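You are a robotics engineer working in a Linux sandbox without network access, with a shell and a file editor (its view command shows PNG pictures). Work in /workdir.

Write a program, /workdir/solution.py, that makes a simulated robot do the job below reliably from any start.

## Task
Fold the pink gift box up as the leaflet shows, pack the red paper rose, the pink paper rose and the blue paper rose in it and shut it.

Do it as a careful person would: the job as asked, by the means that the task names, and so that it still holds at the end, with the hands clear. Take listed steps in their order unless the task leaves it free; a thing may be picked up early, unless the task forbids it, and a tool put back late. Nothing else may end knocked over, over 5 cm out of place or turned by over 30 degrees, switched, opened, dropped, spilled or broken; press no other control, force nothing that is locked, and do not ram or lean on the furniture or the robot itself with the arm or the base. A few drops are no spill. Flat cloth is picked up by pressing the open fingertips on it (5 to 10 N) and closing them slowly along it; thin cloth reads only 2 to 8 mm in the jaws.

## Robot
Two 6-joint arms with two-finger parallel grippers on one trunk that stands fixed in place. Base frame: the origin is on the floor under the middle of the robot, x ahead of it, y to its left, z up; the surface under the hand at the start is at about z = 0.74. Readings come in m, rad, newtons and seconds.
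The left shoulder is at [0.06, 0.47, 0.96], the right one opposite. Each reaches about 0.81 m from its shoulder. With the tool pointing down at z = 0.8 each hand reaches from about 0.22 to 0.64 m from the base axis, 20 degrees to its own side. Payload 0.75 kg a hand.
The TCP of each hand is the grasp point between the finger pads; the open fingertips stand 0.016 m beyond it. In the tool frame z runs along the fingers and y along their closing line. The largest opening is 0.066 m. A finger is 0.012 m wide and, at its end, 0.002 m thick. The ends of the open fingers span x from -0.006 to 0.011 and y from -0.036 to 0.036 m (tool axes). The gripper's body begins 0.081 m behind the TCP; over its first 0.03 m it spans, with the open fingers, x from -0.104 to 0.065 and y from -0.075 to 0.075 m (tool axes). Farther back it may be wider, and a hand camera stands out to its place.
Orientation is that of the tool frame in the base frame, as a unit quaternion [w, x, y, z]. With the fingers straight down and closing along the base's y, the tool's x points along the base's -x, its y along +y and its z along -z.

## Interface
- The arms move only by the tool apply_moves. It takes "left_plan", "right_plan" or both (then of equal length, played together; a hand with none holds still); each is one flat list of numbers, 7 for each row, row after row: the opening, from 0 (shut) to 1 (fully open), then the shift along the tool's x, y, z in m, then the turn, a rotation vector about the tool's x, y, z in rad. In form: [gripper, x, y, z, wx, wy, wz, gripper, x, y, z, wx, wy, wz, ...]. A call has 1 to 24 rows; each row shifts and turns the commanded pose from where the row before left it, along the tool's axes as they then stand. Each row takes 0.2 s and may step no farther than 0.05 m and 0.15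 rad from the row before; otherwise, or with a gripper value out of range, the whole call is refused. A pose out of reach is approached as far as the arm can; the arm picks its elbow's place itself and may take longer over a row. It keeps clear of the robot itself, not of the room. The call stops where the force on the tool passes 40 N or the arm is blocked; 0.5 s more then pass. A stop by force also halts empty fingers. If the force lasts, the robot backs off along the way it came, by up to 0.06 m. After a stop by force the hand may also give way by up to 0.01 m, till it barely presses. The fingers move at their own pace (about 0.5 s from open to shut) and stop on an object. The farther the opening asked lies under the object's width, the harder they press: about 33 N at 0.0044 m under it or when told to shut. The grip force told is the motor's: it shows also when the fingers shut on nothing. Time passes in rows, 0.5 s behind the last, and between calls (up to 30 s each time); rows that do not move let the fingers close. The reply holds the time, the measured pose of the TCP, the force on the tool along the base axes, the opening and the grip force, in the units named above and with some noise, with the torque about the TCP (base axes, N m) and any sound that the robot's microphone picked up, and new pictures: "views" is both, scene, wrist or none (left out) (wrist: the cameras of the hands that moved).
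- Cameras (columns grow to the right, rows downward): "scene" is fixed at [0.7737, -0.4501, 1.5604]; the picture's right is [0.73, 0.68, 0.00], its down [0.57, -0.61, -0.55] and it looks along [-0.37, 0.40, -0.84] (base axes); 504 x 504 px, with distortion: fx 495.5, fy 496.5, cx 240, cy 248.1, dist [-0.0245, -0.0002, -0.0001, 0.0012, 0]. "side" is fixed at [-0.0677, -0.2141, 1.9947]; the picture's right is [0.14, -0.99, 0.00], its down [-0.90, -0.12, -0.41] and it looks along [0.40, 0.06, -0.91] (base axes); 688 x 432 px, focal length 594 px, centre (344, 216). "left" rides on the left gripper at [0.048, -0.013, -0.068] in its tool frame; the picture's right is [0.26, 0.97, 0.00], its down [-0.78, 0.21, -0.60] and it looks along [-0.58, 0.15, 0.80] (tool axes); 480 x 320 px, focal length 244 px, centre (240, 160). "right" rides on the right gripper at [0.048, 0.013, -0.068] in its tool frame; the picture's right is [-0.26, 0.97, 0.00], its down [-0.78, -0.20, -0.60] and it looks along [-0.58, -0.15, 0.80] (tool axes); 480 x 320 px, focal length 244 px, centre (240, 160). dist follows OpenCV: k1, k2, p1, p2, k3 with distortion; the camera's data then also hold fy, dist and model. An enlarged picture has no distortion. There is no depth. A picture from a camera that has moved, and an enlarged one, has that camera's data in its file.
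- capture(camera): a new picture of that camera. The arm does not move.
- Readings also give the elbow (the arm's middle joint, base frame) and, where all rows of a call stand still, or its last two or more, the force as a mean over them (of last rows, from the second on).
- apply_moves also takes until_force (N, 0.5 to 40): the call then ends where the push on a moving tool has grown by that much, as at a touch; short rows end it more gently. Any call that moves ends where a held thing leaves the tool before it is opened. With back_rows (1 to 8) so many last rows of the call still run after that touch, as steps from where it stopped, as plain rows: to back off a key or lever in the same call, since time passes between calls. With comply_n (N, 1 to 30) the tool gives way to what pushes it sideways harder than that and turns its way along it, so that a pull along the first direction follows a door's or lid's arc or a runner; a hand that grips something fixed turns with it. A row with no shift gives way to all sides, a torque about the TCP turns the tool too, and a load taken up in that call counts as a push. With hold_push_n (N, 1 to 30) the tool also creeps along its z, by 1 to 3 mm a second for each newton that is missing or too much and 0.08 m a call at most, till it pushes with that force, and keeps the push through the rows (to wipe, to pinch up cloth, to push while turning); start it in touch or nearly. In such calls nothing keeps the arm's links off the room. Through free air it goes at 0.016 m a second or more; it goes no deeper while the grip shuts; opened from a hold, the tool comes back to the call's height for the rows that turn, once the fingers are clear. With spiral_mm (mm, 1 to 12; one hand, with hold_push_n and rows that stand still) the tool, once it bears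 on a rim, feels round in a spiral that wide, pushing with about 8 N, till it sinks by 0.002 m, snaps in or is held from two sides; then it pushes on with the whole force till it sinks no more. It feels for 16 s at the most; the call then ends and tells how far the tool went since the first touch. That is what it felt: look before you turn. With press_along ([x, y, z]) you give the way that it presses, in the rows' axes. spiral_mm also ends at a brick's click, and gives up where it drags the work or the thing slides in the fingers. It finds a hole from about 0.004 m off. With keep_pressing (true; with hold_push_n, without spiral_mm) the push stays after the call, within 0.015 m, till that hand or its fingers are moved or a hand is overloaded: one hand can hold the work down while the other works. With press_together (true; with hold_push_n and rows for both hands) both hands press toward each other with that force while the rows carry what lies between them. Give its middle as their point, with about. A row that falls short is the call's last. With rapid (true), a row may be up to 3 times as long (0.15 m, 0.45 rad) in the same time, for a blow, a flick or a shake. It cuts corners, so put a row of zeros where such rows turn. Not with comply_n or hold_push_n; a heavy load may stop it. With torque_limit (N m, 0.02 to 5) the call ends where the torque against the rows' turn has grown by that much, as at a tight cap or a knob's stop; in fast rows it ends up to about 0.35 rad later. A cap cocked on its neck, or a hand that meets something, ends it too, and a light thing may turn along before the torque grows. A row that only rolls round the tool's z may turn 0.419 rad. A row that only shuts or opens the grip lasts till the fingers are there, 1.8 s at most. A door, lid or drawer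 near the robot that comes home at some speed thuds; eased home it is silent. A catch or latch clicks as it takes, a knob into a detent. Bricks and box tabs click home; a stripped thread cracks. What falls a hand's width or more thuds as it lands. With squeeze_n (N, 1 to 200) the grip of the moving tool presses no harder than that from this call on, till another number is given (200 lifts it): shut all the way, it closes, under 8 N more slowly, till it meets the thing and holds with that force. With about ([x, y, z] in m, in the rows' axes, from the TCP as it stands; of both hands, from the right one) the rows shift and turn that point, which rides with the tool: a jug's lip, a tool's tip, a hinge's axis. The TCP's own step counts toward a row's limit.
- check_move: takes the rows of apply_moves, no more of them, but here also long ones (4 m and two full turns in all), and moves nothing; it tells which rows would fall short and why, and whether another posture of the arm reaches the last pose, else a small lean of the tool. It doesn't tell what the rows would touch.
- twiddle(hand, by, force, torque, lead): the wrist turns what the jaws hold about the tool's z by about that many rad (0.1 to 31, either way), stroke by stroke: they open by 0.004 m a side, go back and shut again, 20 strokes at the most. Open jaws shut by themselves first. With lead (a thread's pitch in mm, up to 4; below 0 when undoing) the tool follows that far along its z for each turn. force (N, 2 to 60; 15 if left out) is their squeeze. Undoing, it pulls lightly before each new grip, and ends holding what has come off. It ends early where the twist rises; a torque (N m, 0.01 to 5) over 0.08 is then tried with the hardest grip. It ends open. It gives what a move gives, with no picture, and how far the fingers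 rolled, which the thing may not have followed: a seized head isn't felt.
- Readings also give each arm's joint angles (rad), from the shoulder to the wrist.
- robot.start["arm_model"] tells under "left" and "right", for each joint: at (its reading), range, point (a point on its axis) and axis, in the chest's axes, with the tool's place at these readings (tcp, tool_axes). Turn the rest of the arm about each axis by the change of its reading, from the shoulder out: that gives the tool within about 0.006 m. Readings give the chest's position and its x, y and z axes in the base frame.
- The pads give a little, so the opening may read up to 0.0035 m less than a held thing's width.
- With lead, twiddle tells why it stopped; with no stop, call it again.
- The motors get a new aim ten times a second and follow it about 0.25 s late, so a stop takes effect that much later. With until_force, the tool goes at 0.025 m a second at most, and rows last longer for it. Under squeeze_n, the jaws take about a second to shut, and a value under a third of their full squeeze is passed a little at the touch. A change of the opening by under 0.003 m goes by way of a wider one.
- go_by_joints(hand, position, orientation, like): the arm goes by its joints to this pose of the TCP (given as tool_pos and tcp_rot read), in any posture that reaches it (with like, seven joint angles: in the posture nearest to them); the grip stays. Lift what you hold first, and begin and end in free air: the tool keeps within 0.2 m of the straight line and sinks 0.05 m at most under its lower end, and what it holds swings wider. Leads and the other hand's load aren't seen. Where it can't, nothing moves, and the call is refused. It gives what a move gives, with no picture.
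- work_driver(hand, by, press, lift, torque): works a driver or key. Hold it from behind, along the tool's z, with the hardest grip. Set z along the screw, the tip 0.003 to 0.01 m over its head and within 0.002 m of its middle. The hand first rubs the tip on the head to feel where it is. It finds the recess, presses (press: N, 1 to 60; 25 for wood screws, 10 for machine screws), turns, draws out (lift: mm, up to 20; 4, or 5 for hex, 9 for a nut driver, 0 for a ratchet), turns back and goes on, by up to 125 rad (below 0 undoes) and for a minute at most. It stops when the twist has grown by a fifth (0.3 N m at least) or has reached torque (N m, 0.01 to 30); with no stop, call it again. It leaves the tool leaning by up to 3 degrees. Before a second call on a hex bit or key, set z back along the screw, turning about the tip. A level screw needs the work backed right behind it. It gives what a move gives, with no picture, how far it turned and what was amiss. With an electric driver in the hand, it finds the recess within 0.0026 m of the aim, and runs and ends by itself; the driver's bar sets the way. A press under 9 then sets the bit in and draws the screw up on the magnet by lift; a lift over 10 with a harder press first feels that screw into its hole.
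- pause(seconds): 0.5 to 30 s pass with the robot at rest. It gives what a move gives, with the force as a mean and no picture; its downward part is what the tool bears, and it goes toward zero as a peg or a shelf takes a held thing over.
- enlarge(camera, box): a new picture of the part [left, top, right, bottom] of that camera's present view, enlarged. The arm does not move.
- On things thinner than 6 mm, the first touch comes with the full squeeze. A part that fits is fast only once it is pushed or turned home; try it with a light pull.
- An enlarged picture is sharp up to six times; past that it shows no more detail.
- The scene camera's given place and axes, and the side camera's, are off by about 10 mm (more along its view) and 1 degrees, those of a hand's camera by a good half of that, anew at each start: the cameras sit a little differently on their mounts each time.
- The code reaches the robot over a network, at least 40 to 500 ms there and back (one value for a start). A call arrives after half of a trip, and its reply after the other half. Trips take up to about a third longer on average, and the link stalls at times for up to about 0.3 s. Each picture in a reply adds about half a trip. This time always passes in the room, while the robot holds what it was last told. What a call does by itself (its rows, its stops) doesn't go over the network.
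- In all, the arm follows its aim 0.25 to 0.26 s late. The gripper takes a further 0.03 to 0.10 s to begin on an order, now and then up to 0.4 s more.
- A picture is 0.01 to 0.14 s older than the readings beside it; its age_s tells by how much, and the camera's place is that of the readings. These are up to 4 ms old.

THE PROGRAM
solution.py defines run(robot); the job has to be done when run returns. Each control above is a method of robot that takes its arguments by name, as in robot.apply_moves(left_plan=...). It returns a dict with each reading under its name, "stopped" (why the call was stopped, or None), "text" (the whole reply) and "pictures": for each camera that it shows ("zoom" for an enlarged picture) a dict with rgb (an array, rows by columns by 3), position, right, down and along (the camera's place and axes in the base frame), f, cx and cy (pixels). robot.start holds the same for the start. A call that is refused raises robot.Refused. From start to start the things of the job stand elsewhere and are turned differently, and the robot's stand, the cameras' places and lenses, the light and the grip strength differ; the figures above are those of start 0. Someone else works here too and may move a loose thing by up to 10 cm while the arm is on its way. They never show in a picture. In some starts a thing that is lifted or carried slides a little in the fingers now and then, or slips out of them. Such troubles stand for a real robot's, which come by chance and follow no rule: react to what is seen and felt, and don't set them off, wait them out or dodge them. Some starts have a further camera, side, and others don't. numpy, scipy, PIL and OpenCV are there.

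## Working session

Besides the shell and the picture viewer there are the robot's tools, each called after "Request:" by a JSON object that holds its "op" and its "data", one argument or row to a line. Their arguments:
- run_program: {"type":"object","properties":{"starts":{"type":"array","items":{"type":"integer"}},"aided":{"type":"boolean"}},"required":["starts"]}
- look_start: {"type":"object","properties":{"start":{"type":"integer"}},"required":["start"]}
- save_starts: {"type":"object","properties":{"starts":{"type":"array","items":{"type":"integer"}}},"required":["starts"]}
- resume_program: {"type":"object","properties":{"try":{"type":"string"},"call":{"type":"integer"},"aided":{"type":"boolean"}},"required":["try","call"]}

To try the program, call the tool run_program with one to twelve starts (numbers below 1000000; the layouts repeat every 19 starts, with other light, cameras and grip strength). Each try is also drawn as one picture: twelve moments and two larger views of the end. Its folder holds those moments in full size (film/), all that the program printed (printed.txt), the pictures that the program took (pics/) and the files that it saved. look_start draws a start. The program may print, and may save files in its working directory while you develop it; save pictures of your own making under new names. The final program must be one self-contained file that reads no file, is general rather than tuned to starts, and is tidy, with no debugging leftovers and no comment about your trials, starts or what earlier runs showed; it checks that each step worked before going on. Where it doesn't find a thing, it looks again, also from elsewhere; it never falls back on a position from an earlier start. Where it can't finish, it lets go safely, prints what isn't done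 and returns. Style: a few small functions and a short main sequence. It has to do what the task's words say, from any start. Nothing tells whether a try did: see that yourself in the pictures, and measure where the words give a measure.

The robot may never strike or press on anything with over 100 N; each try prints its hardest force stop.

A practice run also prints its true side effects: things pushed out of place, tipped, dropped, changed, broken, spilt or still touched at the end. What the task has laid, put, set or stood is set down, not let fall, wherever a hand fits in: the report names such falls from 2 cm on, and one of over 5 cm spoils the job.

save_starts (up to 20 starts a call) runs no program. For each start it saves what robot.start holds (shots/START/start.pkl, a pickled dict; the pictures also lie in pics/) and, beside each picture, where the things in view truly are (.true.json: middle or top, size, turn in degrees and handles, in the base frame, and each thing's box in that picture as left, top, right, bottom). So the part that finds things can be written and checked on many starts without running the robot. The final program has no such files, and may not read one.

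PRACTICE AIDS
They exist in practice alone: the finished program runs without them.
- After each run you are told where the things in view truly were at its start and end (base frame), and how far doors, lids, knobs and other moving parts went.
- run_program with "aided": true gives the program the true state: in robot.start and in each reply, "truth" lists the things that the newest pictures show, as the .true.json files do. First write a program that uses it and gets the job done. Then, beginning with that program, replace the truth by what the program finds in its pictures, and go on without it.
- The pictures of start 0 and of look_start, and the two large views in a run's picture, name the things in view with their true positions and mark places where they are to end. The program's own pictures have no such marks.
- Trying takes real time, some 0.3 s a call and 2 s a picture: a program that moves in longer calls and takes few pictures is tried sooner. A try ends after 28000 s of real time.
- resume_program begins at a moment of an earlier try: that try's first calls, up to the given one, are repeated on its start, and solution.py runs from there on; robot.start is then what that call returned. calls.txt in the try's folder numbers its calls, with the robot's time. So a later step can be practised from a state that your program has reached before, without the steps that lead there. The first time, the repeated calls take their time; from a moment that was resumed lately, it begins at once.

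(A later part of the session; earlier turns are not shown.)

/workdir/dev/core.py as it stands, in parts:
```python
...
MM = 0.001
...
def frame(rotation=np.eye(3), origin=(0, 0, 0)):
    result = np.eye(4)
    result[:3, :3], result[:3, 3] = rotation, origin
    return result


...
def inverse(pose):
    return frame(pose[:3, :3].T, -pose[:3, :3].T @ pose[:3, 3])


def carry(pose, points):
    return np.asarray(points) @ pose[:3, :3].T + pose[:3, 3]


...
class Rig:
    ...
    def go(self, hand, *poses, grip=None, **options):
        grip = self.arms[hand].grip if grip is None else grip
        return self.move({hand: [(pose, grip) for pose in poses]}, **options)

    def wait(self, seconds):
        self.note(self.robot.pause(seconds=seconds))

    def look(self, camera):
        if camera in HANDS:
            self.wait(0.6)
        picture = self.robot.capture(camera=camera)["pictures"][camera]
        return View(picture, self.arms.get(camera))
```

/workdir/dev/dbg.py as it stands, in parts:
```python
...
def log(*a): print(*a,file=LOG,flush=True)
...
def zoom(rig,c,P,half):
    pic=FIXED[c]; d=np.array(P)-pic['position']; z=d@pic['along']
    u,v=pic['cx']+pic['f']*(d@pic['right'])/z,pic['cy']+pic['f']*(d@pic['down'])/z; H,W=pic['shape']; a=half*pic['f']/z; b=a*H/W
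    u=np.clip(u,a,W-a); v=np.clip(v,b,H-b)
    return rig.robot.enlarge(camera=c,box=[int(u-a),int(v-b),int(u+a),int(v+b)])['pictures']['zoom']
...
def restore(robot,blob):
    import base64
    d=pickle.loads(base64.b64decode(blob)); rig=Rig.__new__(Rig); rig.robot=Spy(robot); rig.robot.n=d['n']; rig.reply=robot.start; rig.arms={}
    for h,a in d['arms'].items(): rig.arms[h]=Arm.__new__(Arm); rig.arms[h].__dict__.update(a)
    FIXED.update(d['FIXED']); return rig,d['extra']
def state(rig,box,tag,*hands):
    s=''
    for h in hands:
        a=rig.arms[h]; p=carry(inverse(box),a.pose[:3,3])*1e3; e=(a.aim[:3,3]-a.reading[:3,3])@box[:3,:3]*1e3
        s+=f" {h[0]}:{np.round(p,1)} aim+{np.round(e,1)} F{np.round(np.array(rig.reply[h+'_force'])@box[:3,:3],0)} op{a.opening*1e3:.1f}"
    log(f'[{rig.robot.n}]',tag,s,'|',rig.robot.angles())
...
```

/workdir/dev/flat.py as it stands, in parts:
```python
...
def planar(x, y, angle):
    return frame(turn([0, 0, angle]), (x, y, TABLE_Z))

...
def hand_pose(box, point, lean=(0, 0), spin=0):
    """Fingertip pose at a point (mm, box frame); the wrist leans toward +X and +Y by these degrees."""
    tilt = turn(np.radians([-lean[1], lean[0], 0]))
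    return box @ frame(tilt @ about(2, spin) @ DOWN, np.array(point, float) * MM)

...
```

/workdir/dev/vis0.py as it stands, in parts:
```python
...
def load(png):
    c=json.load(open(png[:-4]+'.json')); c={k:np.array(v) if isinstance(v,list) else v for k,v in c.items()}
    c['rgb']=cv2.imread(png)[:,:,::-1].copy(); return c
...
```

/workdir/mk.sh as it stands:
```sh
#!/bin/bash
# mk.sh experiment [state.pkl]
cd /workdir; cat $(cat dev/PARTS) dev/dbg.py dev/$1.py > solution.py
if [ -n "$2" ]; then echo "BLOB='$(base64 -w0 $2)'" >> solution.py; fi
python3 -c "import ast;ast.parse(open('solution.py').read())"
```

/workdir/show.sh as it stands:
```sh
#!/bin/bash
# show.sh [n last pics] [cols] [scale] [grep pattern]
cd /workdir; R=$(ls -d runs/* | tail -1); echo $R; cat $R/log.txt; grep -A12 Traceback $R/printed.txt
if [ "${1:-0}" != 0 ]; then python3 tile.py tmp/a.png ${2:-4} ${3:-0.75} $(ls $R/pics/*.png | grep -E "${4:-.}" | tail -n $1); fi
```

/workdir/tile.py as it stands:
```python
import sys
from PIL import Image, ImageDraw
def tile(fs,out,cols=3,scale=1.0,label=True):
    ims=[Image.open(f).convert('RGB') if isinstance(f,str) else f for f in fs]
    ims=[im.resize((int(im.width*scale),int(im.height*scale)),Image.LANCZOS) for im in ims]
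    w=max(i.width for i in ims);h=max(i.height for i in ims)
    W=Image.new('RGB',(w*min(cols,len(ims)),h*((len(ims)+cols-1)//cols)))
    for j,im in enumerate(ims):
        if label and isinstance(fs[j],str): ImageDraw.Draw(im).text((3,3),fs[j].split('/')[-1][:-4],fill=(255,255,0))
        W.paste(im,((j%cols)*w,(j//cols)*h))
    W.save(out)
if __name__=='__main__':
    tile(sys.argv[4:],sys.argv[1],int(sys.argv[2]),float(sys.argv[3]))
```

View /workdir/tmp/leaf.png

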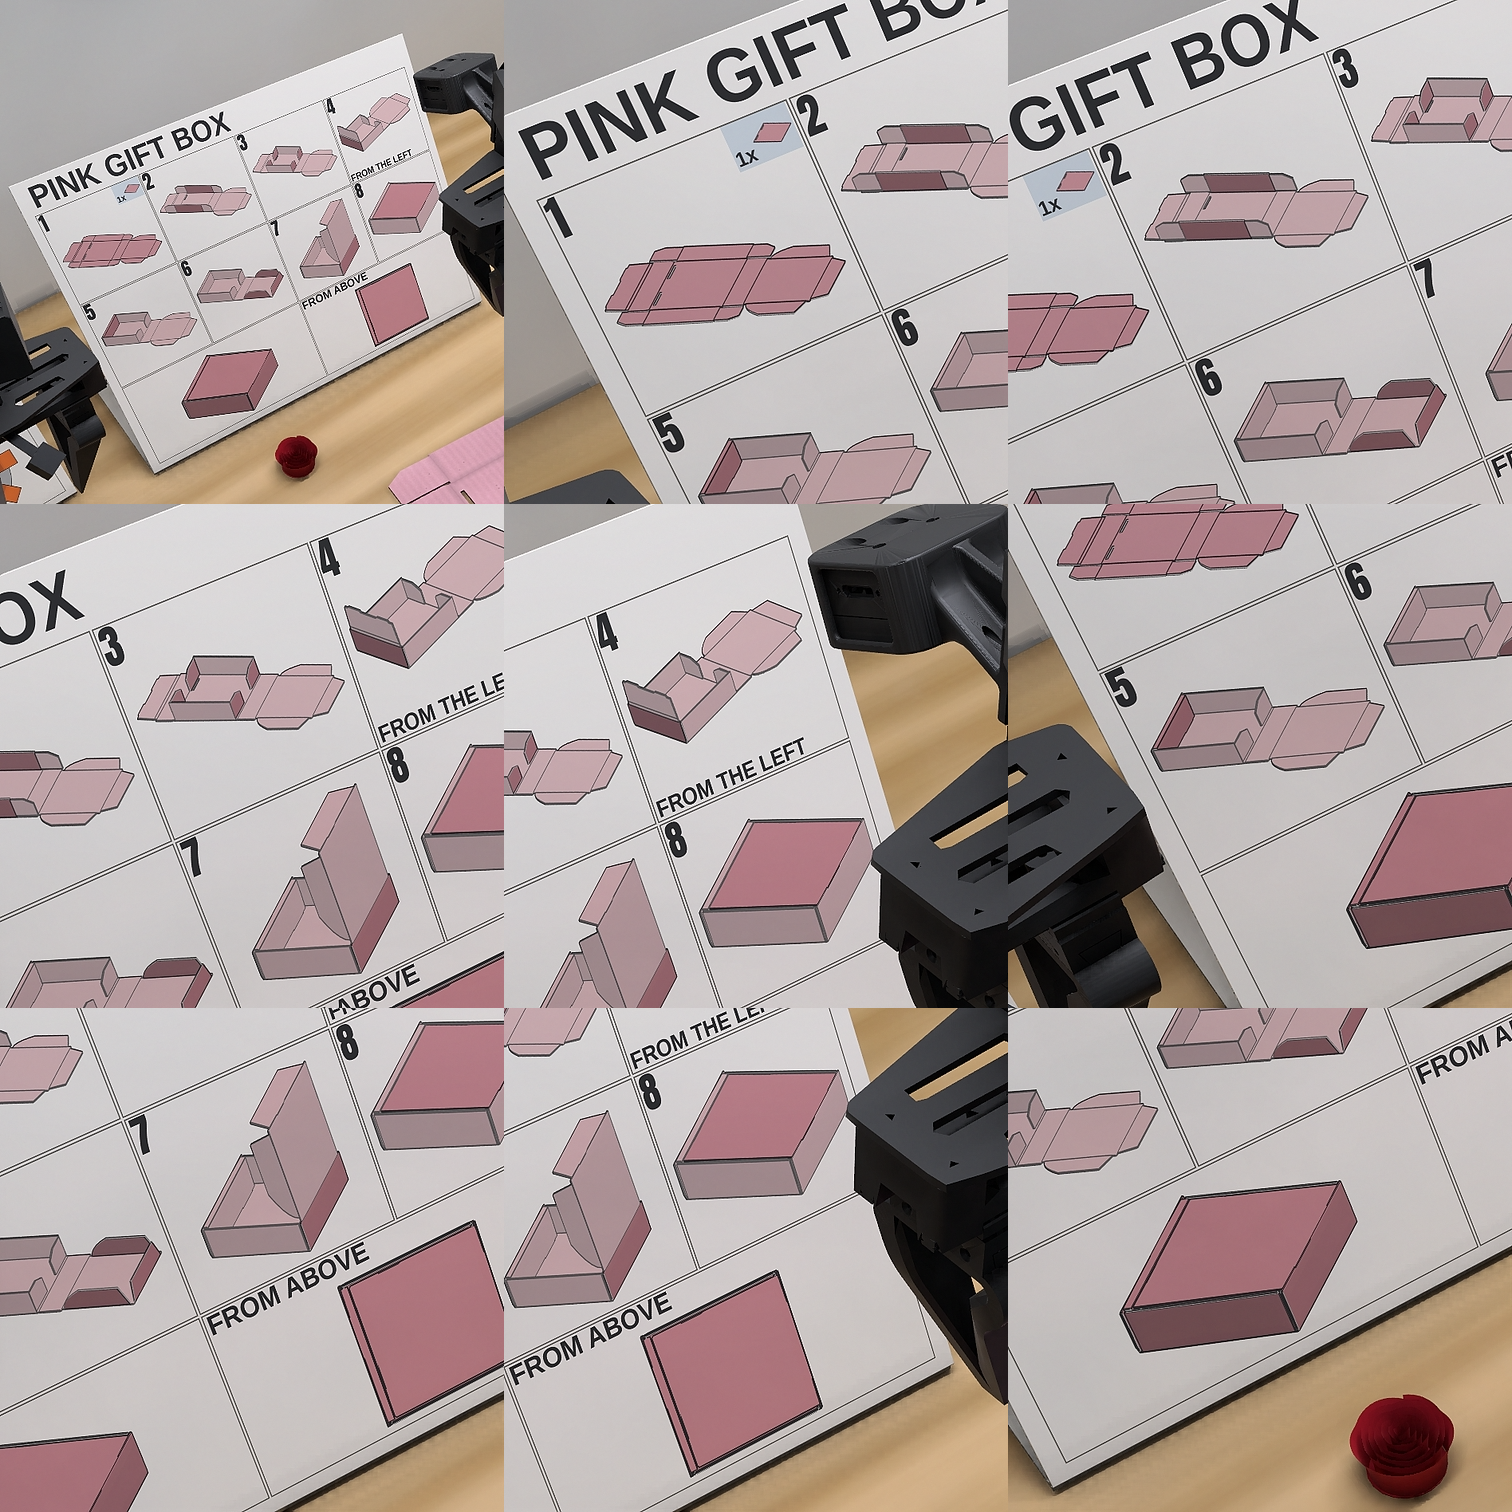

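```bash
cd /workdir && sed -n '/^def run/,$p' runs/009_start8/solution.py; cat runs/009_start8/calls.txt | sed -n 40,60p; python3 -c "
import json;d=json.load(open('shots/8/pics/000_scene.true.json'));print(json.dumps(d)[:3500])"
```

```text
def run(robot):
    rig=begin(robot); t=time.time()
    place=calibrate(rig,rig.robot.place()); log('t',time.time()-t)
    box=planar(*place)
    H=lambda p,l,s: hand_pose(box,p,l,s)
    rig.move({'left':[(H((30,20,60),(0,35),-90),0)],'right':[(H((-128,-20,60),(0,-20),0),0)]})
    keep(rig,'s0',place=place)
    for z in (6,0,-10):
        rig.go('left',H((30,20,z+2.5),(0,35),-90)); state(rig,box,f'z{z}','left')
    R=lambda x,z: H((x,-20,z),(0,-20),0)
    for z in (10,4,0,-2,-4):
        rig.go('right',R(-128,z)); state(rig,box,f'z{z}','right')
    for x in (-122,-118,-114):
        rig.go('right',R(x,-2)); state(rig,box,f'x{x}','right')
    zoom(rig,'scene',carry(box,[-0.05,0,0.03]),0.13); rig.look('right')
    for a in (10,20,30,45,60,75,90):
        r=40; rig.go('right',R(-76.5-r*np.cos(np.radians(a)),r*np.sin(np.radians(a))+3)); state(rig,box,f'a{a}','right')
        if a in (20,45,90): zoom(rig,'scene',carry(box,[-0.05,0,0.03]),0.13); rig.look('right')
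40 73.2 s pause
41 73.5 s capture
42 76.2 s apply_moves
43 77.6 s pause
44 77.9 s capture
45 80.4 s apply_moves
46 88.7 s apply_moves
47 89.9 s apply_moves
48 90.9 s apply_moves
49 92.0 s apply_moves
50 93.1 s apply_moves
51 94.1 s apply_moves
52 95.1 s apply_moves
53 96.1 s apply_moves
54 97.0 s apply_moves
55 98.0 s apply_moves
56 99.0 s apply_moves
57 100.0 s apply_moves
58 100.3 s enlarge
59 101.9 s pause
60 102.2 s capture
{"time_s": 0.0, "things": [{"name": "pink gift box", "centre": [0.371, -0.074, 0.741], "size": [0.143, 0.153, 0.003], "yaw": 170.0, "tilt": 0, "foot_top_z": [0.74, 0.743], "box": [266, 258, 379, 352]}, {"name": "paper rose", "centre": [0.531, 0.149, 0.753], "size": [0.042, 0.043, 0.027], "yaw": -80.0, "tilt": 0, "foot_top_z": [0.74, 0.767], "box": [271, 188, 291, 207]}, {"name": "pink gift box inside", "top": [0.371, -0.075, 0.743], "size": [0.116, 0.116], "yaw": 170.0}, {"name": "paper rose", "centre": [0.406, 0.214, 0.754], "size": [0.043, 0.042, 0.027], "yaw": 23.0, "tilt": 0, "foot_top_z": [0.74, 0.767], "box": [210, 205, 231, 224]}, {"name": "paper rose", "centre": [0.299, 0.179, 0.754], "size": [0.042, 0.041, 0.027], "yaw": -28.0, "tilt": 0, "foot_top_z": [0.74, 0.767], "box": [187, 242, 209, 263]}, {"name": "glue applicator", "centre": [0.42, 0.325, 0.804], "size": [0.03, 0.03, 0.1], "yaw": -90.0, "tilt": 0, "foot_top_z": [0.754, 0.854], "box": [177, 148, 193, 178]}, {"name": "fringed pompom", "centre": [0.29, 0.35, 0.751], "size": [0.043, 0.043, 0.023], "yaw": 90.0, "tilt": 0, "foot_top_z": [0.74, 0.763], "box": [126, 204, 148, 225]}, {"name": "pink gift box back wall", "centre": [0.354, -0.171, 0.741], "moves": "turns", "axis": [-0.98, 0.17, 0.0], "pivot": [0.358, -0.149, 0.741], "now": -0.0, "shut_open": [90.0, 0.0], "box": [325, 308, 397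, 369]}, {"name": "pink gift box right back ear", "centre": [0.263, -0.154, 0.741], "handles": [[0.264, -0.172, 0.741]], "moves": "turns", "axis": [-0.98, 0.17, 0.0], "pivot": [0.266, -0.13, 0.741], "now": 0.0, "shut_open": [90.0, 0.0], "box": [307, 351, 342, 382]}, {"name": "pink gift box right side", "centre": [0.279, -0.058, 0.741], "moves": "turns", "axis": [0.17, 0.98, 0.0], "pivot": [0.301, -0.061, 0.741], "now": 0.0, "shut_open": [90.0, 0.0], "box": [250, 296, 323, 365]}, {"name": "pink gift box left back ear", "centre": [0.446, -0.186, 0.741], "handles": [[0.434, -0.202, 0.741]], "moves": "turns", "axis": [-0.98, 0.17, 0.0], "pivot": [0.451, -0.162, 0.741], "now": 0.0, "shut_open": [90.0, 0.0], "box": [379, 296, 409, 324]}, {"name": "pink gift box left side", "centre": [0.463, -0.09, 0.741], "moves": "turns", "axis": [-0.17, -0.98, 0.0], "pivot": [0.441, -0.086, 0.741], "now": 0.0, "shut_open": [90.0, 0.0], "box": [322, 249, 392, 307]}, {"name": "pink gift box lid", "centre": [0.338, -0.262, 0.741], "moves": "turns", "axis": [-0.98, 0.17, 0.0], "pivot": [0.35, -0.192, 0.741], "now": 0.0, "shut_open": [90.0, 0.0], "box": [344, 325, 461, 432]}, {"name": "pink gift box right lid wing", "centre": [0.255, -0.25, 0.741], "handles": [[0.243, -0.258, 0.741]], "moves": "turns", "axis": [0.17, 0.98, 0.0], "pivot": [0.272, -0.251, 0.741], "now": 0.0, "shut_open": [90.0, 0.0], "box": [344, 370, 407, 436]}, {"name": "pink gift box front wall", "centre": [0.388, 0.023, 0.741], "moves": "turns", "axis": [0.98, -0.17, 0.0], "pivot": [0.384, 0.002, 0.741], "now": -0.0, "shut_open": [90.0, 0.0], "box": [251, 245, 320, 296]}, {"name": "dotted tin lid", "centre": [0.375, 0.475, 0.752], "size": [0.112, 0.123, 0.024], "yaw": -90.0, "tilt": 0, "foot_top_z": [0.74, 0.764], "box": [103,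 151, 155, 190]}]}
```

```bash
cd /workdir && cat > tmp/tr.py <<'E'
import pickle,numpy as np,glob
np.set_printoptions(precision=1,suppress=True,linewidth=220)
for f in sorted(glob.glob('runs/*/track.pkl')):
    T=pickle.load(open(f,'rb')); print(f,len(T))
    for h,ok,b,a,qb,q,z,F in T:
        if a is None or b is None: continue
        print(h[0],int(ok),'d',np.round((a-b)*1e3,0),'err',(q-a)*1e3,'z%.3f'%z, 'q',np.round(q,1))
E
python3 tmp/tr.py | tail -75
```

```text
runs/009_start8/track.pkl 38
l 1 d [  68. -331.  350.   -0.  -35.   72.] err [-3.  10.9 -6.5 -0.6 -0.6 -7.1] z0.978 q [ 0.6 -0.2  2.   0.   1.3  0.6]
r 1 d [-711. -652.  798.    2. -162. -705.] err [ 3.5  7.7 -3.5  6.9  2.4  2.3] z0.979 q [ 0.2 -0.3  2.1  0.   1.3  0.2]
l 1 d [ 267.  498. -518.  291. -195.   -1.] err [  0.7  -8.2  10.1 -15.9   6.5   8. ] z0.959 q [0.9 0.3 1.5 0.3 1.1 0.6]
l 1 d [  -69.   213.   -62.    37.  -124. -1694.] err [  3.8   0.   -1.  -11.3   2.2   8.9] z0.876 q [ 0.8  0.5  1.4  0.3  1.  -1.1]
l 1 d [-122.   26.  286.  496. -268.  -32.] err [ -0.3  -3.2 -15.6 -18.9   7.6   9.9] z0.821 q [ 0.7  0.6  1.7  0.8  0.8 -1.1]
l 1 d [  140.   -63.  -120.  -456.   -52. -1088.] err [ -0.7  25.    0.9 -12.7   1.2  11.5] z0.846 q [ 0.8  0.5  1.6  0.4  0.7 -2.2]
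l 1 d [-115.  183. -193.  361.  340. 2023.] err [  2.7  -0.6 -13.8 -15.9   3.4   0.2] z0.845 q [ 0.7  0.7  1.4  0.7  1.  -0.2]
l 1 d [ 150. -444.  745.  679. -740.  452.] err [ -2.2  21.5 -11.6 -12.5   0.8  -6.3] z0.866 q [0.9 0.3 2.1 1.4 0.3 0.3]
l 1 d [  170.   269.  -685. -1429.   658.   945.] err [ 1.4 -5.  10.1 -9.5 -3.7  8. ] z0.875 q [ 1.   0.5  1.4 -0.   1.   1.2]
l 1 d [-422. -681.  547.   21.  381. -606.] err [-1.1  3.9 -1.4  1.5 -7.7  1.8] z0.979 q [ 0.6 -0.2  2.   0.   1.3  0.6]
r 1 d [ 439.   67.   64.  287. -371.  480.] err [ -9.6  -5.   -4.    7.4   3.4 -16.9] z0.961 q [ 0.6 -0.3  2.2  0.3  1.   0.7]
r 1 d [ -123.   265.    25.   113.  -237. -1833.] err [  3.3 -11.6  -0.6   7.5   1.8  -5.8] z0.881 q [ 0.5 -0.   2.2  0.4  0.7 -1.2]
r 1 d [-205.  139.  238.  797. -164. -456.] err [ 6.8 -7.8 -9.4 -5.6  8.5  7. ] z0.820 q [ 0.3  0.1  2.5  1.2  0.6 -1.6]
r 1 d [ 247. -143. -113. -696. -151. -696.] err [ -2.5  11.1  10.1  25.    2.4 -20. ] z0.854 q [ 0.6 -0.   2.4  0.5  0.4 -2.3]
r 1 d [-204.  205. -105.  450.  359. 1759.] err [  2.7  -4.5  -3.8  11.    1.2 -13.2] z0.845 q [ 0.4  0.2  2.2  1.   0.8 -0.6]
r 1 d [ 336. -473.  539. 1260. -572.  128.] err [  1.8   7.1  -4.6  21.9   4.5 -22.5] z0.872 q [ 0.7 -0.3  2.8  2.2  0.2 -0.4]
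r 1 d [  184.   272.  -578. -2309.   498.  1881.] err [ -0.8 -10.3  17.9  -0.3 -15.3   1.8] z0.874 q [ 0.9 -0.   2.2 -0.1  0.7  1.5]
r 1 d [ -674.  -332.   -69.    98.   638. -1265.] err [-1.4  3.7 13.5 15.9 -6.6 -4.7] z0.975 q [ 0.2 -0.3  2.2  0.   1.3  0.2]
l 1 d [  222.  1076.  -896.   677.  -489. -1827.] err [ -1.2   4.7  -9.1 -24.1   5.1  16.7] z0.798 q [ 0.8  0.9  1.1  0.7  0.9 -1.2]
r 1 d [ 877.  697. -108.  248. -919.  921.] err [-0.  -5.5 -0.8 -9.4 12.2  3. ] z0.802 q [1.1 0.4 2.  0.2 0.4 1.1]
l 1 d [  1.  97.  -5.  54. -72. -78.] err [ -1.8   2.8  -5.  -14.9   7.1   2.8] z0.747 q [ 0.8  1.   1.1  0.7  0.8 -1.3]
l 1 d [ 0. 12. -3.  6. -7. -9.] err [ -1.9  -2.7 -10.8 -13.    7.3   5.3] z0.747 q [ 0.8  1.   1.1  0.7  0.8 -1.3]
l 1 d [  0.  21.  -6.  10. -11. -14.] err [ -4.  -14.1 -18.5  -5.3  11.7   6.5] z0.747 q [ 0.8  1.   1.1  0.7  0.8 -1.3]
r 1 d [  -0.  130.   10.  106. -134. -114.] err [ -1.7 -11.5  -5.9 -21.7   7.8  19.2] z0.756 q [1.1 0.5 2.  0.3 0.3 1. ]
r 1 d [  0.  17.  -1.  18. -15. -19.] err [ -1.7  -7.   -5.1 -25.8   6.5  22.2] z0.748 q [1.1 0.5 2.  0.3 0.3 1. ]
r 1 d [ -0.  11.  -1.  13. -10. -14.] err [ -1.7  -8.2  -4.3 -25.    4.2  23.8] z0.744 q [1.1 0.5 2.  0.4 0.3 1. ]
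r 1 d [-0.  6. -0.  6. -5. -7.] err [ -1.7  -4.8  -3.9 -22.3   4.   21.5] z0.741 q [1.1 0.5 2.  0.4 0.3 1. ]
r 1 d [-0.  6. -1.  7. -5. -8.] err [ -1.7  -7.4  -3.4 -24.8   3.7  22.2] z0.740 q [1.1 0.5 2.  0.4 0.3 1. ]
r 1 d [-15.  -2.  -7.   2.  12. -15.] err [  8.7  -5.4   3.1 -21.8  -1.4  23.6] z0.740 q [1.1 0.5 2.  0.4 0.3 1. ]
r 1 d [-10.   3.  -6.   5.   5. -14.] err [  4.9  -7.9   4.6 -23.2  -1.4  23. ] z0.740 q [1.1 0.5 2.  0.4 0.3 1. ]
r 1 d [-10.   3.  -6.   5.   5. -14.] err [  5.9  -8.4   3.3 -25.    0.5  23.6] z0.741 q [1.  0.5 2.  0.4 0.3 0.9]
r 1 d [  5. -34.   5. -39.  26.  45.] err [  1.1  18.7  -3.5 -14.8  -3.6  15.4] z0.742 q [1.  0.5 2.  0.4 0.3 1. ]
r 1 d [ -5. -17.  -2. -16.  19.  13.] err [  3.6  21.8  -1.4 -12.6  -1.4  14.2] z0.747 q [1.  0.5 2.  0.3 0.3 1. ]
r 1 d [ -7. -15.  -4. -12.  20.   7.] err [  4.   20.6   2.  -11.5  -1.   11.5] z0.753 q [1.  0.5 2.  0.3 0.3 1. ]
r 1 d [-16. -17. -10. -11.  29.  -1.] err [  2.8  20.4   3.5 -10.2  -2.   12.5] z0.761 q [1.  0.5 2.  0.3 0.4 1. ]
r 1 d [-20. -10. -14.  -4.  27. -12.] err [  2.1  19.9   5.7 -10.2  -4.8  12.8] z0.768 q [1.  0.5 2.  0.3 0.4 1. ]
r 1 d [-23.  -1. -17.   2.  23. -21.] err [ 2.3 19.3  3.  -9.8 -1.4 13.5] z0.773 q [1.  0.5 2.  0.3 0.4 1. ]
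r 1 d [-24.   7. -19.   6.  17. -27.] err [  3.7  10.7   2.  -16.1   0.3  16.3] z0.777 q [1.  0.5 2.  0.3 0.4 0.9]
```

```bash
cd /workdir && cat >> dev/dbg.py <<'E'

def truebox(rig,off):
    return planar(*(rig.robot.place()+off))
E
cat > dev/e5.py <<'E'
def run(robot):
    rig,ex=restore(robot,BLOB); log('truth',list(rig.robot.truth))
    place=ex['place']; off=place-np.array([.371,-.074,np.radians(-10)])
    box=planar(*place)
    H=lambda p,l,s: hand_pose(box,p,l,s)
    for z in (6,0,-10):
        rig.go('left',H((30,20,z+2.5),(0,35),-90)); state(rig,box,f'z{z}','left')
    box=truebox(rig,off)
    R=lambda x,z: H((x,-20,z),(0,-20),0)
    for z in (10,0,-3):
        rig.go('right',R(-128,z)); state(rig,box,f'z{z}','right')
    for x in (-120,-116,-112,-108):
        rig.go('right',R(x,-3)); state(rig,box,f'x{x}','right')
    for a in (5,10,15,20,30,45,60,75,90,105,120):
        r=37; rig.go('right',R(-71.5-r*np.cos(np.radians(a)),r*np.sin(np.radians(a))+6)); state(rig,box,f'a{a}','right')
        if a in (20,45,90): zoom(rig,'scene',carry(box,[-0.05,0,0.03]),0.13); rig.look('right')
    for a in (100,80,60):
        r=37; rig.go('right',R(-71.5-r*np.cos(np.radians(a)),r*np.sin(np.radians(a)))); state(rig,box,f'a{a}','right')
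    rig.go('right',R(-130,70)); state(rig,box,f'off','right')
    for i in range(3): rig.wait(3); state(rig,box,'wait')
E
./mk.sh e5 runs/009_start8/s0.pkl
```

```text
(no output)
```

Request:
{"op": "resume_program", "data": {
  "try": "009_start8",
  "call": 46,
  "aided": true
}}

```text
start 8: the program ran to its end; ended at 132 s after 37 calls; force stops 0; side effects: gift is still touched; picture: runs/010_start8/film.png
truly, at the start (base frame, m): pink gift box middle [0.371, -0.074, 0.741], turned 170.0 degrees; paper rose middle [0.531, 0.149, 0.753], turned -80.0 degrees; pink gift box inside top [0.371, -0.075, 0.743], turned 170.0 degrees; paper rose middle [0.406, 0.214, 0.754], turned 23.0 degrees; paper rose middle [0.299, 0.179, 0.754], turned -28.0 degrees; glue applicator middle [0.42, 0.325, 0.804], turned -90.0 degrees; fringed pompom middle [0.29, 0.35, 0.751], turned 90.0 degrees; pink gift box back wall middle [0.354, -0.171, 0.741], turned to -0.0 degrees (shut 90.0, open 0.0); pink gift box right back ear middle [0.263, -0.154, 0.741], turned to 0.0 degrees (shut 90.0, open 0.0); pink gift box right side middle [0.279, -0.058, 0.741], turned to 0.0 degrees (shut 90.0, open 0.0); pink gift box left back ear middle [0.446, -0.186, 0.741], turned to 0.0 degrees (shut 90.0, open 0.0); pink gift box left side middle [0.463, -0.09, 0.741], turned to 0.0 degrees (shut 90.0, open 0.0); pink gift box lid middle [0.338, -0.262, 0.741], turned to 0.0 degrees (shut 90.0, open 0.0); pink gift box right lid wing middle [0.255, -0.25, 0.741], turned to 0.0 degrees (shut 90.0, open 0.0); pink gift box front wall middle [0.388, 0.023, 0.741], turned to -0.0 degrees (shut 90.0, open 0.0); dotted tin lid middle [0.375, 0.475, 0.752], turned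 -90.0 degrees
truly, at the end (base frame, m): pink gift box middle [0.377, -0.083, 0.741], turned 171.0 degrees; paper rose middle [0.531, 0.149, 0.753], turned -80.0 degrees; pink gift box inside top [0.377, -0.084, 0.743], turned 171.0 degrees; paper rose middle [0.406, 0.214, 0.754], turned 23.0 degrees; paper rose middle [0.299, 0.179, 0.754], turned -28.0 degrees; pink gift box left side middle [0.469, -0.098, 0.741], turned to 0.0 degrees (shut 90.0, open 0.0); pink gift box front wall middle [0.393, 0.014, 0.742], turned to 0.0 degrees (shut 90.0, open 0.0); pink gift box right side middle [0.285, -0.068, 0.742], turned to 1.3 degrees (shut 90.0, open 0.0); pink gift box left front ear middle [0.485, 0.001, 0.742], turned to 0.0 degrees (shut 90.0, open 0.0); pink gift box wall top middle [0.397, 0.039, 0.742], turned to -0.0 degrees (shut 90.0, open 0.0); pink gift box right back ear middle [0.27, -0.164, 0.742], turned to 0.1 degrees (shut 90.0, open 0.0); pink gift box inner wall middle [0.401, 0.063, 0.742], turned to -0.0 degrees (shut 90.0, open 0.0); pink gift box back wall middle [0.362, -0.18, 0.741], turned to 0.0 degrees (shut 90.0, open 0.0); pink gift box right front ear middle [0.302, 0.031, 0.742], turned to 0.0 degrees (shut 90.0, open 0.0); pink gift box right lid wing middle [0.264, -0.261, 0.742], turned to -0.0 degrees (shut 90.0, open 0.0); pink gift box lid middle [0.347, -0.272, 0.742], turned to -0.0 degrees (shut 90.0, open 0.0)
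truly, parts that move: pink gift box back wall turns from 90 (shut) to 0 (open) degrees: -0 at the start, -0 to -0 on the way, 0 at the end; pink gift box right back ear turns from 90 (shut) to 0 (open) degrees: 0 at the start, 0 to 0.1 on the way, 0.1 at the end; pink gift box right side turns from 90 (shut) to 0 (open) degrees: 0 at the start, 0 to 1.5 on the way, 1.3 at the end; pink gift box left back ear turns from 90 (shut) to 0 (open) degrees: 0 at the start, 0 to 0 on the way, 0 at the end; pink gift box left side turns from 90 (shut) to 0 (open) degrees: 0 at the start, 0 to 0 on the way, 0 at the end; pink gift box lid turns from 90 (shut) to 0 (open) degrees: 0 at the start, 0 to 0 on the way, -0 at the end; pink gift box right lid wing turns from 90 (shut) to 0 (open) degrees: 0 at the start, 0 to 0 on the way, -0 at the end; pink gift box front wall turns from 90 (shut) to 0 (open) degrees: -0 at the start, -0 to -0 on the way, 0 at the end
```

```bash
cd /workdir && ./show.sh 6 3 0.9
```

```text
runs/010_start8
truth ['', 'paper rose', 'inside', 'right side', 'left side', 'front wall', 'right back ear', 'left front ear', 'wall top', 'inner wall', 'right front ear', 'back wall', 'left back ear', 'right lid wing']
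[47] z6  l:[31.2 22.1  7.3] aim+[-1.2 -2.   1.2] F[-6.  6.  4.] op0.1 |  box=[0.371, -0.074, 0.741],170.0,0
[48] z0  l:[33.3 19.9  7.2] aim+[-3.3  0.  -4.8] F[-5.  5.  7.] op0.1 |  box=[0.373, -0.076, 0.741],170.0,0
[49] z-10  l:[36.8 16.7  6.8] aim+[ -6.8   3.2 -14.5] F[-8.  7. 15.] op0.1 |  box=[0.375, -0.08, 0.741],170.0,0
[50] z10  r:[-128.2  -16.5   16. ] aim+[ 0.1 -3.7 -6. ] F[-0.  1.  1.] op0.0 |  box=[0.375, -0.081, 0.741],170.0,0
[51] z0  r:[-128.3  -17.     4.5] aim+[ 0.3 -3.1 -4.5] F[1. 1. 2.] op0.0 |  box=[0.375, -0.081, 0.741],170.0,0
[52] z-3  r:[-127.6  -17.7    0.7] aim+[-0.4 -2.3 -3.6] F[-0. -0.  2.] op0.0 |  box=[0.375, -0.081, 0.741],170.0,0
[53] x-120  r:[-126.1  -18.5   -0.3] aim+[ 6.1 -1.6 -2.7] F[-4. -5.  6.] op0.0 |  box=[0.376, -0.081, 0.741],170.0,0
[54] x-116  r:[-124.2  -18.5   -0.3] aim+[ 8.2 -1.6 -2.6] F[-3. -4.  3.] op0.0 |  box=[0.376, -0.081, 0.741],170.0,0
[55] x-112  r:[-122.3  -18.    -0.2] aim+[10.3 -2.2 -2.7] F[-5. -5.  6.] op0.0 |  box=[0.376, -0.081, 0.741],170.0,0
[56] x-108  r:[-119.7  -17.    -0.2] aim+[11.7 -3.2 -2.7] F[-6. -5.  6.] op0.0 |  box=[0.376, -0.081, 0.741],170.0,0
[57] a5  r:[-118.3  -20.7    0.9] aim+[9.9 0.6 8.3] F[-1.  3. -5.] op0.0 | Rs=1 box=[0.377, -0.082, 0.741],171.0,0
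[58] a10  r:[-117.9  -21.4    3.5] aim+[10.   1.2  8.9] F[-3.  1. -4.] op0.0 | Rs=2 box=[0.377, -0.082, 0.741],171.0,0
[59] a15  r:[-109.6  -22.9    7.2] aim+[2.4 2.9 8.3] F[-0.  2. -5.] op0.0 | Rs=1 box=[0.377, -0.082, 0.741],171.0,0
[60] a20  r:[-109.2  -23.5    9.7] aim+[3.  3.5 9. ] F[ 0.  1. -5.] op0.0 | Rs=1 box=[0.377, -0.082, 0.741],171.0,0
[64] a30  r:[-105.8  -24.4   15.4] aim+[2.4 4.4 9.1] F[-0.  0. -4.] op0.0 | Rs=1 box=[0.377, -0.082, 0.741],171.0,0
[65] a45  r:[-100.   -25.2   23.1] aim+[2.4 5.2 9.1] F[ 0. -1. -4.] op0.0 | Rs=1 box=[0.377, -0.082, 0.741],171.0,0
[69] a60  r:[-92.5 -24.1  29. ] aim+[2.6 4.1 9. ] F[ 0. -0. -4.] op0.0 | Rs=1 box=[0.377, -0.083, 0.741],171.0,0
[70] a75  r:[-84.4 -23.2  33. ] aim+[3.4 3.2 8.7] F[ 0. -1. -5.] op0.0 | Rs=1 box=[0.377, -0.083, 0.741],171.0,0
[71] a90  r:[-73.4 -22.8  37.1] aim+[2.  2.8 5.9] F[ 1. -2. -2.] op0.0 | Rs=1 box=[0.377, -0.083, 0.741],171.0,0
[75] a105  r:[-61.8 -20.6  42.3] aim+[-0.   0.6 -0.6] F[-3. -4.  1.] op0.0 | Rs=1 box=[0.377, -0.083, 0.741],171.0,0
[76] a120  r:[-53.6 -20.7  38.8] aim+[ 0.7  0.7 -0.8] F[-2. -3.  1.] op0.0 | Rs=1 box=[0.377, -0.083, 0.741],171.0,0
[77] a100  r:[-63.8 -17.4  36.8] aim+[-1.4 -2.6 -0.4] F[1. 1. 0.] op0.0 | Rs=1 box=[0.377, -0.083, 0.741],171.0,0
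[78] a80  r:[-77.4 -19.3  31.4] aim+[-0.6 -0.8  5. ] F[ 3.  4. -2.] op0.0 | Rs=1 box=[0.377, -0.083, 0.741],171.0,0
[79] a60  r:[-89.  -19.9  26.5] aim+[-1.1 -0.1  5.5] F[ 2.  5. -3.] op0.0 | Rs=1 box=[0.377, -0.083, 0.741],171.0,0
[80] off  r:[-129.   -19.3   64.7] aim+[-1.1 -0.7  5.3] F[ 2.  5. -3.] op0.0 | Rs=1 box=[0.377, -0.083, 0.741],171.0,0
[81] wait  | Rs=1 box=[0.377, -0.083, 0.741],171.0,0
[82] wait  | Rs=1 box=[0.377, -0.083, 0.741],171.0,0
[83] wait  | Rs=1 box=[0.377, -0.083, 0.741],171.0,0
```

```bash
cd /workdir && cat >> dev/dbg.py <<'E'
def spot(rig,h,box,s):
    return np.round(carry(inverse(box)@rig.arms[h].pose,np.array(s)*MM)*1e3,1)
E
cat > dev/e5.py <<'E'
def run(robot):
    rig,ex=restore(robot,BLOB)
    place=ex['place']; off=place-np.array([.371,-.074,np.radians(-10)])
    box=planar(*place)
    H=lambda p,l,s: hand_pose(box,p,l,s)
    for z in (6,-10):
        rig.go('left',H((30,40,z+2.5),(0,35),-90)); state(rig,box,f'z{z}','left')
    box=truebox(rig,off)
    S=np.array([5,33,0.])
    R=lambda x,z: H((x,-20,z),(-15,-10),90)@frame(origin=-S*MM)
    def st(t): state(rig,box,f'{t} {spot(rig,"right",box,S)}','right')
    rig.go('right',R(-128,50),grip=1)
    for z in (10,0,-2):
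        rig.go('right',R(-122,z)); st(f'z{z}')
    for x in (-116,-110,-104,-98):
        rig.go('right',R(x,-2)); st(f'x{x}')
    rig.look('right')
    for a in (5,10,15,20,30,45,60,75,90):
        r=28 if a<50 else 33; rig.go('right',R(-71.5-r*np.cos(np.radians(a)),r*np.sin(np.radians(a))+6)); st(f'a{a}')
        if a in (20,45,90): zoom(rig,'scene',carry(box,[-0.05,0,0.03]),0.13); rig.look('right')
    for a in (80,60):
        r=37; rig.go('right',R(-71.5-r*np.cos(np.radians(a)),r*np.sin(np.radians(a)))); st(f'a{a}')
    rig.go('right',R(-125,70)); state(rig,box,f'off','right')
    for i in range(3): rig.wait(3); state(rig,box,'wait')
E
./mk.sh e5 runs/009_start8/s0.pkl
```

```text
(no output)
```

Request:
{"op": "resume_program", "data": {
  "try": "009_start8",
  "call": 46,
  "aided": true
}}

```text
start 8: the program ran to its end; ended at 133 s after 36 calls; force stops 0; side effects: gift is still touched; picture: runs/011_start8/film.png
truly, at the start (base frame, m): pink gift box middle [0.371, -0.074, 0.741], turned 170.0 degrees; paper rose middle [0.531, 0.149, 0.753], turned -80.0 degrees; pink gift box inside top [0.371, -0.075, 0.743], turned 170.0 degrees; paper rose middle [0.406, 0.214, 0.754], turned 23.0 degrees; paper rose middle [0.299, 0.179, 0.754], turned -28.0 degrees; glue applicator middle [0.42, 0.325, 0.804], turned -90.0 degrees; fringed pompom middle [0.29, 0.35, 0.751], turned 90.0 degrees; pink gift box back wall middle [0.354, -0.171, 0.741], turned to -0.0 degrees (shut 90.0, open 0.0); pink gift box right back ear middle [0.263, -0.154, 0.741], turned to 0.0 degrees (shut 90.0, open 0.0); pink gift box right side middle [0.279, -0.058, 0.741], turned to 0.0 degrees (shut 90.0, open 0.0); pink gift box left back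 ear middle [0.446, -0.186, 0.741], turned to 0.0 degrees (shut 90.0, open 0.0); pink gift box left side middle [0.463, -0.09, 0.741], turned to 0.0 degrees (shut 90.0, open 0.0); pink gift box lid middle [0.338, -0.262, 0.741], turned to 0.0 degrees (shut 90.0, open 0.0); pink gift box right lid wing middle [0.255, -0.25, 0.741], turned to 0.0 degrees (shut 90.0, open 0.0); pink gift box front wall middle [0.388, 0.023, 0.741], turned to -0.0 degrees (shut 90.0, open 0.0); dotted tin lid middle [0.375, 0.475, 0.752], turned -90.0 degrees
truly, at the end (base frame, m): pink gift box middle [0.377, -0.08, 0.741], turned 172.0 degrees; paper rose middle [0.531, 0.149, 0.753], turned -80.0 degrees; pink gift box inside top [0.377, -0.082, 0.743], turned 172.0 degrees; paper rose middle [0.406, 0.214, 0.754], turned 23.0 degrees; paper rose middle [0.299, 0.179, 0.754], turned -28.0 degrees; pink gift box front wall middle [0.391, 0.017, 0.742], turned to 0.0 degrees (shut 90.0, open 0.0); pink gift box left side middle [0.47, -0.093, 0.742], turned to 0.1 degrees (shut 90.0, open 0.0); pink gift box left front ear middle [0.484, 0.006, 0.742], turned to 0.0 degrees (shut 90.0, open 0.0); pink gift box wall top middle [0.395, 0.042, 0.742], turned to -0.0 degrees (shut 90.0, open 0.0); pink gift box right side middle [0.285, -0.067, 0.742], turned to 1.3 degrees (shut 90.0, open 0.0); pink gift box inner wall middle [0.398, 0.066, 0.742], turned to -0.0 degrees (shut 90.0, open 0.0); pink gift box right back ear middle [0.272, -0.164, 0.742], turned to 0.1 degrees (shut 90.0, open 0.0); pink gift box right front ear middle [0.3, 0.032, 0.742], turned to 0.0 degrees (shut 90.0, open 0.0); pink gift box back wall middle [0.364, -0.178, 0.741], turned to 0.0 degrees (shut 90.0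, open 0.0); pink gift box left back ear middle [0.456, -0.19, 0.742], turned to 0.0 degrees (shut 90.0, open 0.0); pink gift box right lid wing middle [0.268, -0.261, 0.742], turned to 0.0 degrees (shut 90.0, open 0.0)
truly, parts that move: pink gift box back wall turns from 90 (shut) to 0 (open) degrees: -0 at the start, -0 to -0 on the way, 0 at the end; pink gift box right back ear turns from 90 (shut) to 0 (open) degrees: 0 at the start, 0 to 0.1 on the way, 0.1 at the end; pink gift box right side turns from 90 (shut) to 0 (open) degrees: 0 at the start, 0 to 1.8 on the way, 1.3 at the end; pink gift box left back ear turns from 90 (shut) to 0 (open) degrees: 0 at the start, 0 to 0 on the way, 0 at the end; pink gift box left side turns from 90 (shut) to 0 (open) degrees: 0 at the start, 0 to 0.1 on the way, 0.1 at the end; pink gift box lid turns from 90 (shut) to 0 (open) degrees: 0 at the start, 0 to 0 on the way, 0 at the end; pink gift box right lid wing turns from 90 (shut) to 0 (open) degrees: 0 at the start, 0 to 0 on the way, 0 at the end; pink gift box front wall turns from 90 (shut) to 0 (open) degrees: -0 at the start, -0 to -0 on the way, 0 at the end
```

```bash
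cd /workdir && ./show.sh 7 3 0.9
```

```text
runs/011_start8
[47] z6  l:[34.4 38.  11.4] aim+[-4.3  2.1 -3. ] F[ 1. -0.  2.] op0.1 |  box=[0.371, -0.074, 0.741],170.0,0
[48] z-10  l:[35.8 37.   6.8] aim+[ -5.9   2.9 -14.5] F[-7.  8. 16.] op0.1 |  box=[0.373, -0.076, 0.741],170.0,0
[50] z10 [-121.8  -17.8   14.8]  r:[-90.1 -13.6  24.4] aim+[-0.1 -2.2 -5. ] F[0. 2. 2.] op66.1 |  box=[0.373, -0.077, 0.741],170.0,0
[51] z0 [-121.5  -18.     3.5]  r:[-89.8 -13.8  13.1] aim+[-0.4 -2.  -3.8] F[ 1. -0.  2.] op66.1 |  box=[0.373, -0.077, 0.741],170.0,0
[52] z-2 [-121.6  -18.2    0.9]  r:[-89.9 -14.   10.5] aim+[-0.3 -1.8 -3.1] F[-1.  1.  2.] op66.1 |  box=[0.373, -0.077, 0.741],170.0,0
[53] x-116 [-119.6  -19.2   -0.1]  r:[-88.  -14.9   9.5] aim+[ 3.8 -0.9 -2.1] F[-3. -3.  3.] op66.1 |  box=[0.373, -0.077, 0.741],170.0,0
[54] x-110 [-118.  -19.   -0.]  r:[-86.3 -14.4   9.5] aim+[ 8.1 -1.4 -2.1] F[-4. -5.  5.] op66.1 |  box=[0.373, -0.078, 0.741],170.0,0
[55] x-104 [-114.   -18.5   -0. ]  r:[-82.3 -13.7   9.5] aim+[10.1 -2.2 -2. ] F[-4. -6.  4.] op66.1 |  box=[0.374, -0.078, 0.741],170.0,0
[56] x-98 [-112.8  -17.1    0.1]  r:[-81.2 -11.9   9.6] aim+[15.  -4.  -2.1] F[-7. -7.  6.] op66.1 |  box=[0.375, -0.078, 0.741],170.0,0
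[59] a5 [-110.8  -20.1    0. ]  r:[-79.1 -15.4   9.2] aim+[11.5 -0.5  8.6] F[-2.  3. -4.] op66.1 |  box=[0.376, -0.079, 0.741],171.0,0
[60] a10 [-110.   -21.2    0.6]  r:[-78.3 -16.4   9.7] aim+[10.9  0.5 10.5] F[-2.  3. -4.] op66.1 | Rs=1 box=[0.377, -0.08, 0.741],172.0,0
[61] a15 [-109.6  -22.4    2.2]  r:[-77.9 -17.5  11.2] aim+[11.1  1.6 11.4] F[-3.  1. -5.] op66.1 | Rs=2 box=[0.377, -0.08, 0.741],172.0,0
[62] a20 [-99.6 -24.9   5. ]  r:[-67.8 -20.6  14.2] aim+[ 1.9  4.8 10.8] F[-0.  1. -4.] op66.1 | Rs=1 box=[0.377, -0.08, 0.741],172.0,0
[66] a30 [-98.5 -24.4  10.2]  r:[-66.8 -19.9  19.4] aim+[2.9 4.1 9.9] F[ 0.  0. -4.] op66.1 | Rs=1 box=[0.377, -0.08, 0.741],172.0,0
[67] a45 [-92.9 -25.4  15.1]  r:[-61.1 -20.9  24.3] aim+[ 1.7  5.2 10.8] F[-0.  2. -3.] op66.1 | Rs=1 box=[0.377, -0.08, 0.741],172.0,0
[71] a60 [-90.  -24.2  24.8]  r:[-58.2 -19.7  34. ] aim+[ 2.1  3.8 10. ] F[-1.  1. -5.] op66.1 | Rs=1 box=[0.377, -0.08, 0.741],172.0,0
[72] a75 [-82.9 -24.5  27.4]  r:[-51.1 -20.   36.6] aim+[ 3.   4.1 10.7] F[ 0. -0. -4.] op66.1 | Rs=1 box=[0.377, -0.08, 0.741],172.0,0
[73] a90 [-73.3 -23.1  31.2]  r:[-41.6 -18.7  40.4] aim+[1.9 2.9 8. ] F[-0. -1. -2.] op66.1 | Rs=1 box=[0.377, -0.08, 0.741],172.0,0
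[77] a80 [-76.1 -20.6  32.1]  r:[-44.3 -16.4  41.4] aim+[-1.9  0.5  4.4] F[ 1.  5. -2.] op66.1 | Rs=1 box=[0.377, -0.08, 0.741],172.0,0
[78] a60 [-89.  -19.2  28.5]  r:[-57.2 -15.   37.8] aim+[-1.1 -0.9  3.6] F[ 1.  5. -1.] op66.1 | Rs=1 box=[0.377, -0.08, 0.741],172.0,0
[79] off  r:[-92.9 -14.1  73.4] aim+[-0.4 -1.7  5.9] F[ 1.  6. -3.] op66.1 | Rs=1 box=[0.377, -0.08, 0.741],172.0,0
[80] wait  | Rs=1 box=[0.377, -0.08, 0.741],172.0,0
[81] wait  | Rs=1 box=[0.377, -0.08, 0.741],172.0,0
[82] wait  | Rs=1 box=[0.377, -0.08, 0.741],172.0,0
```

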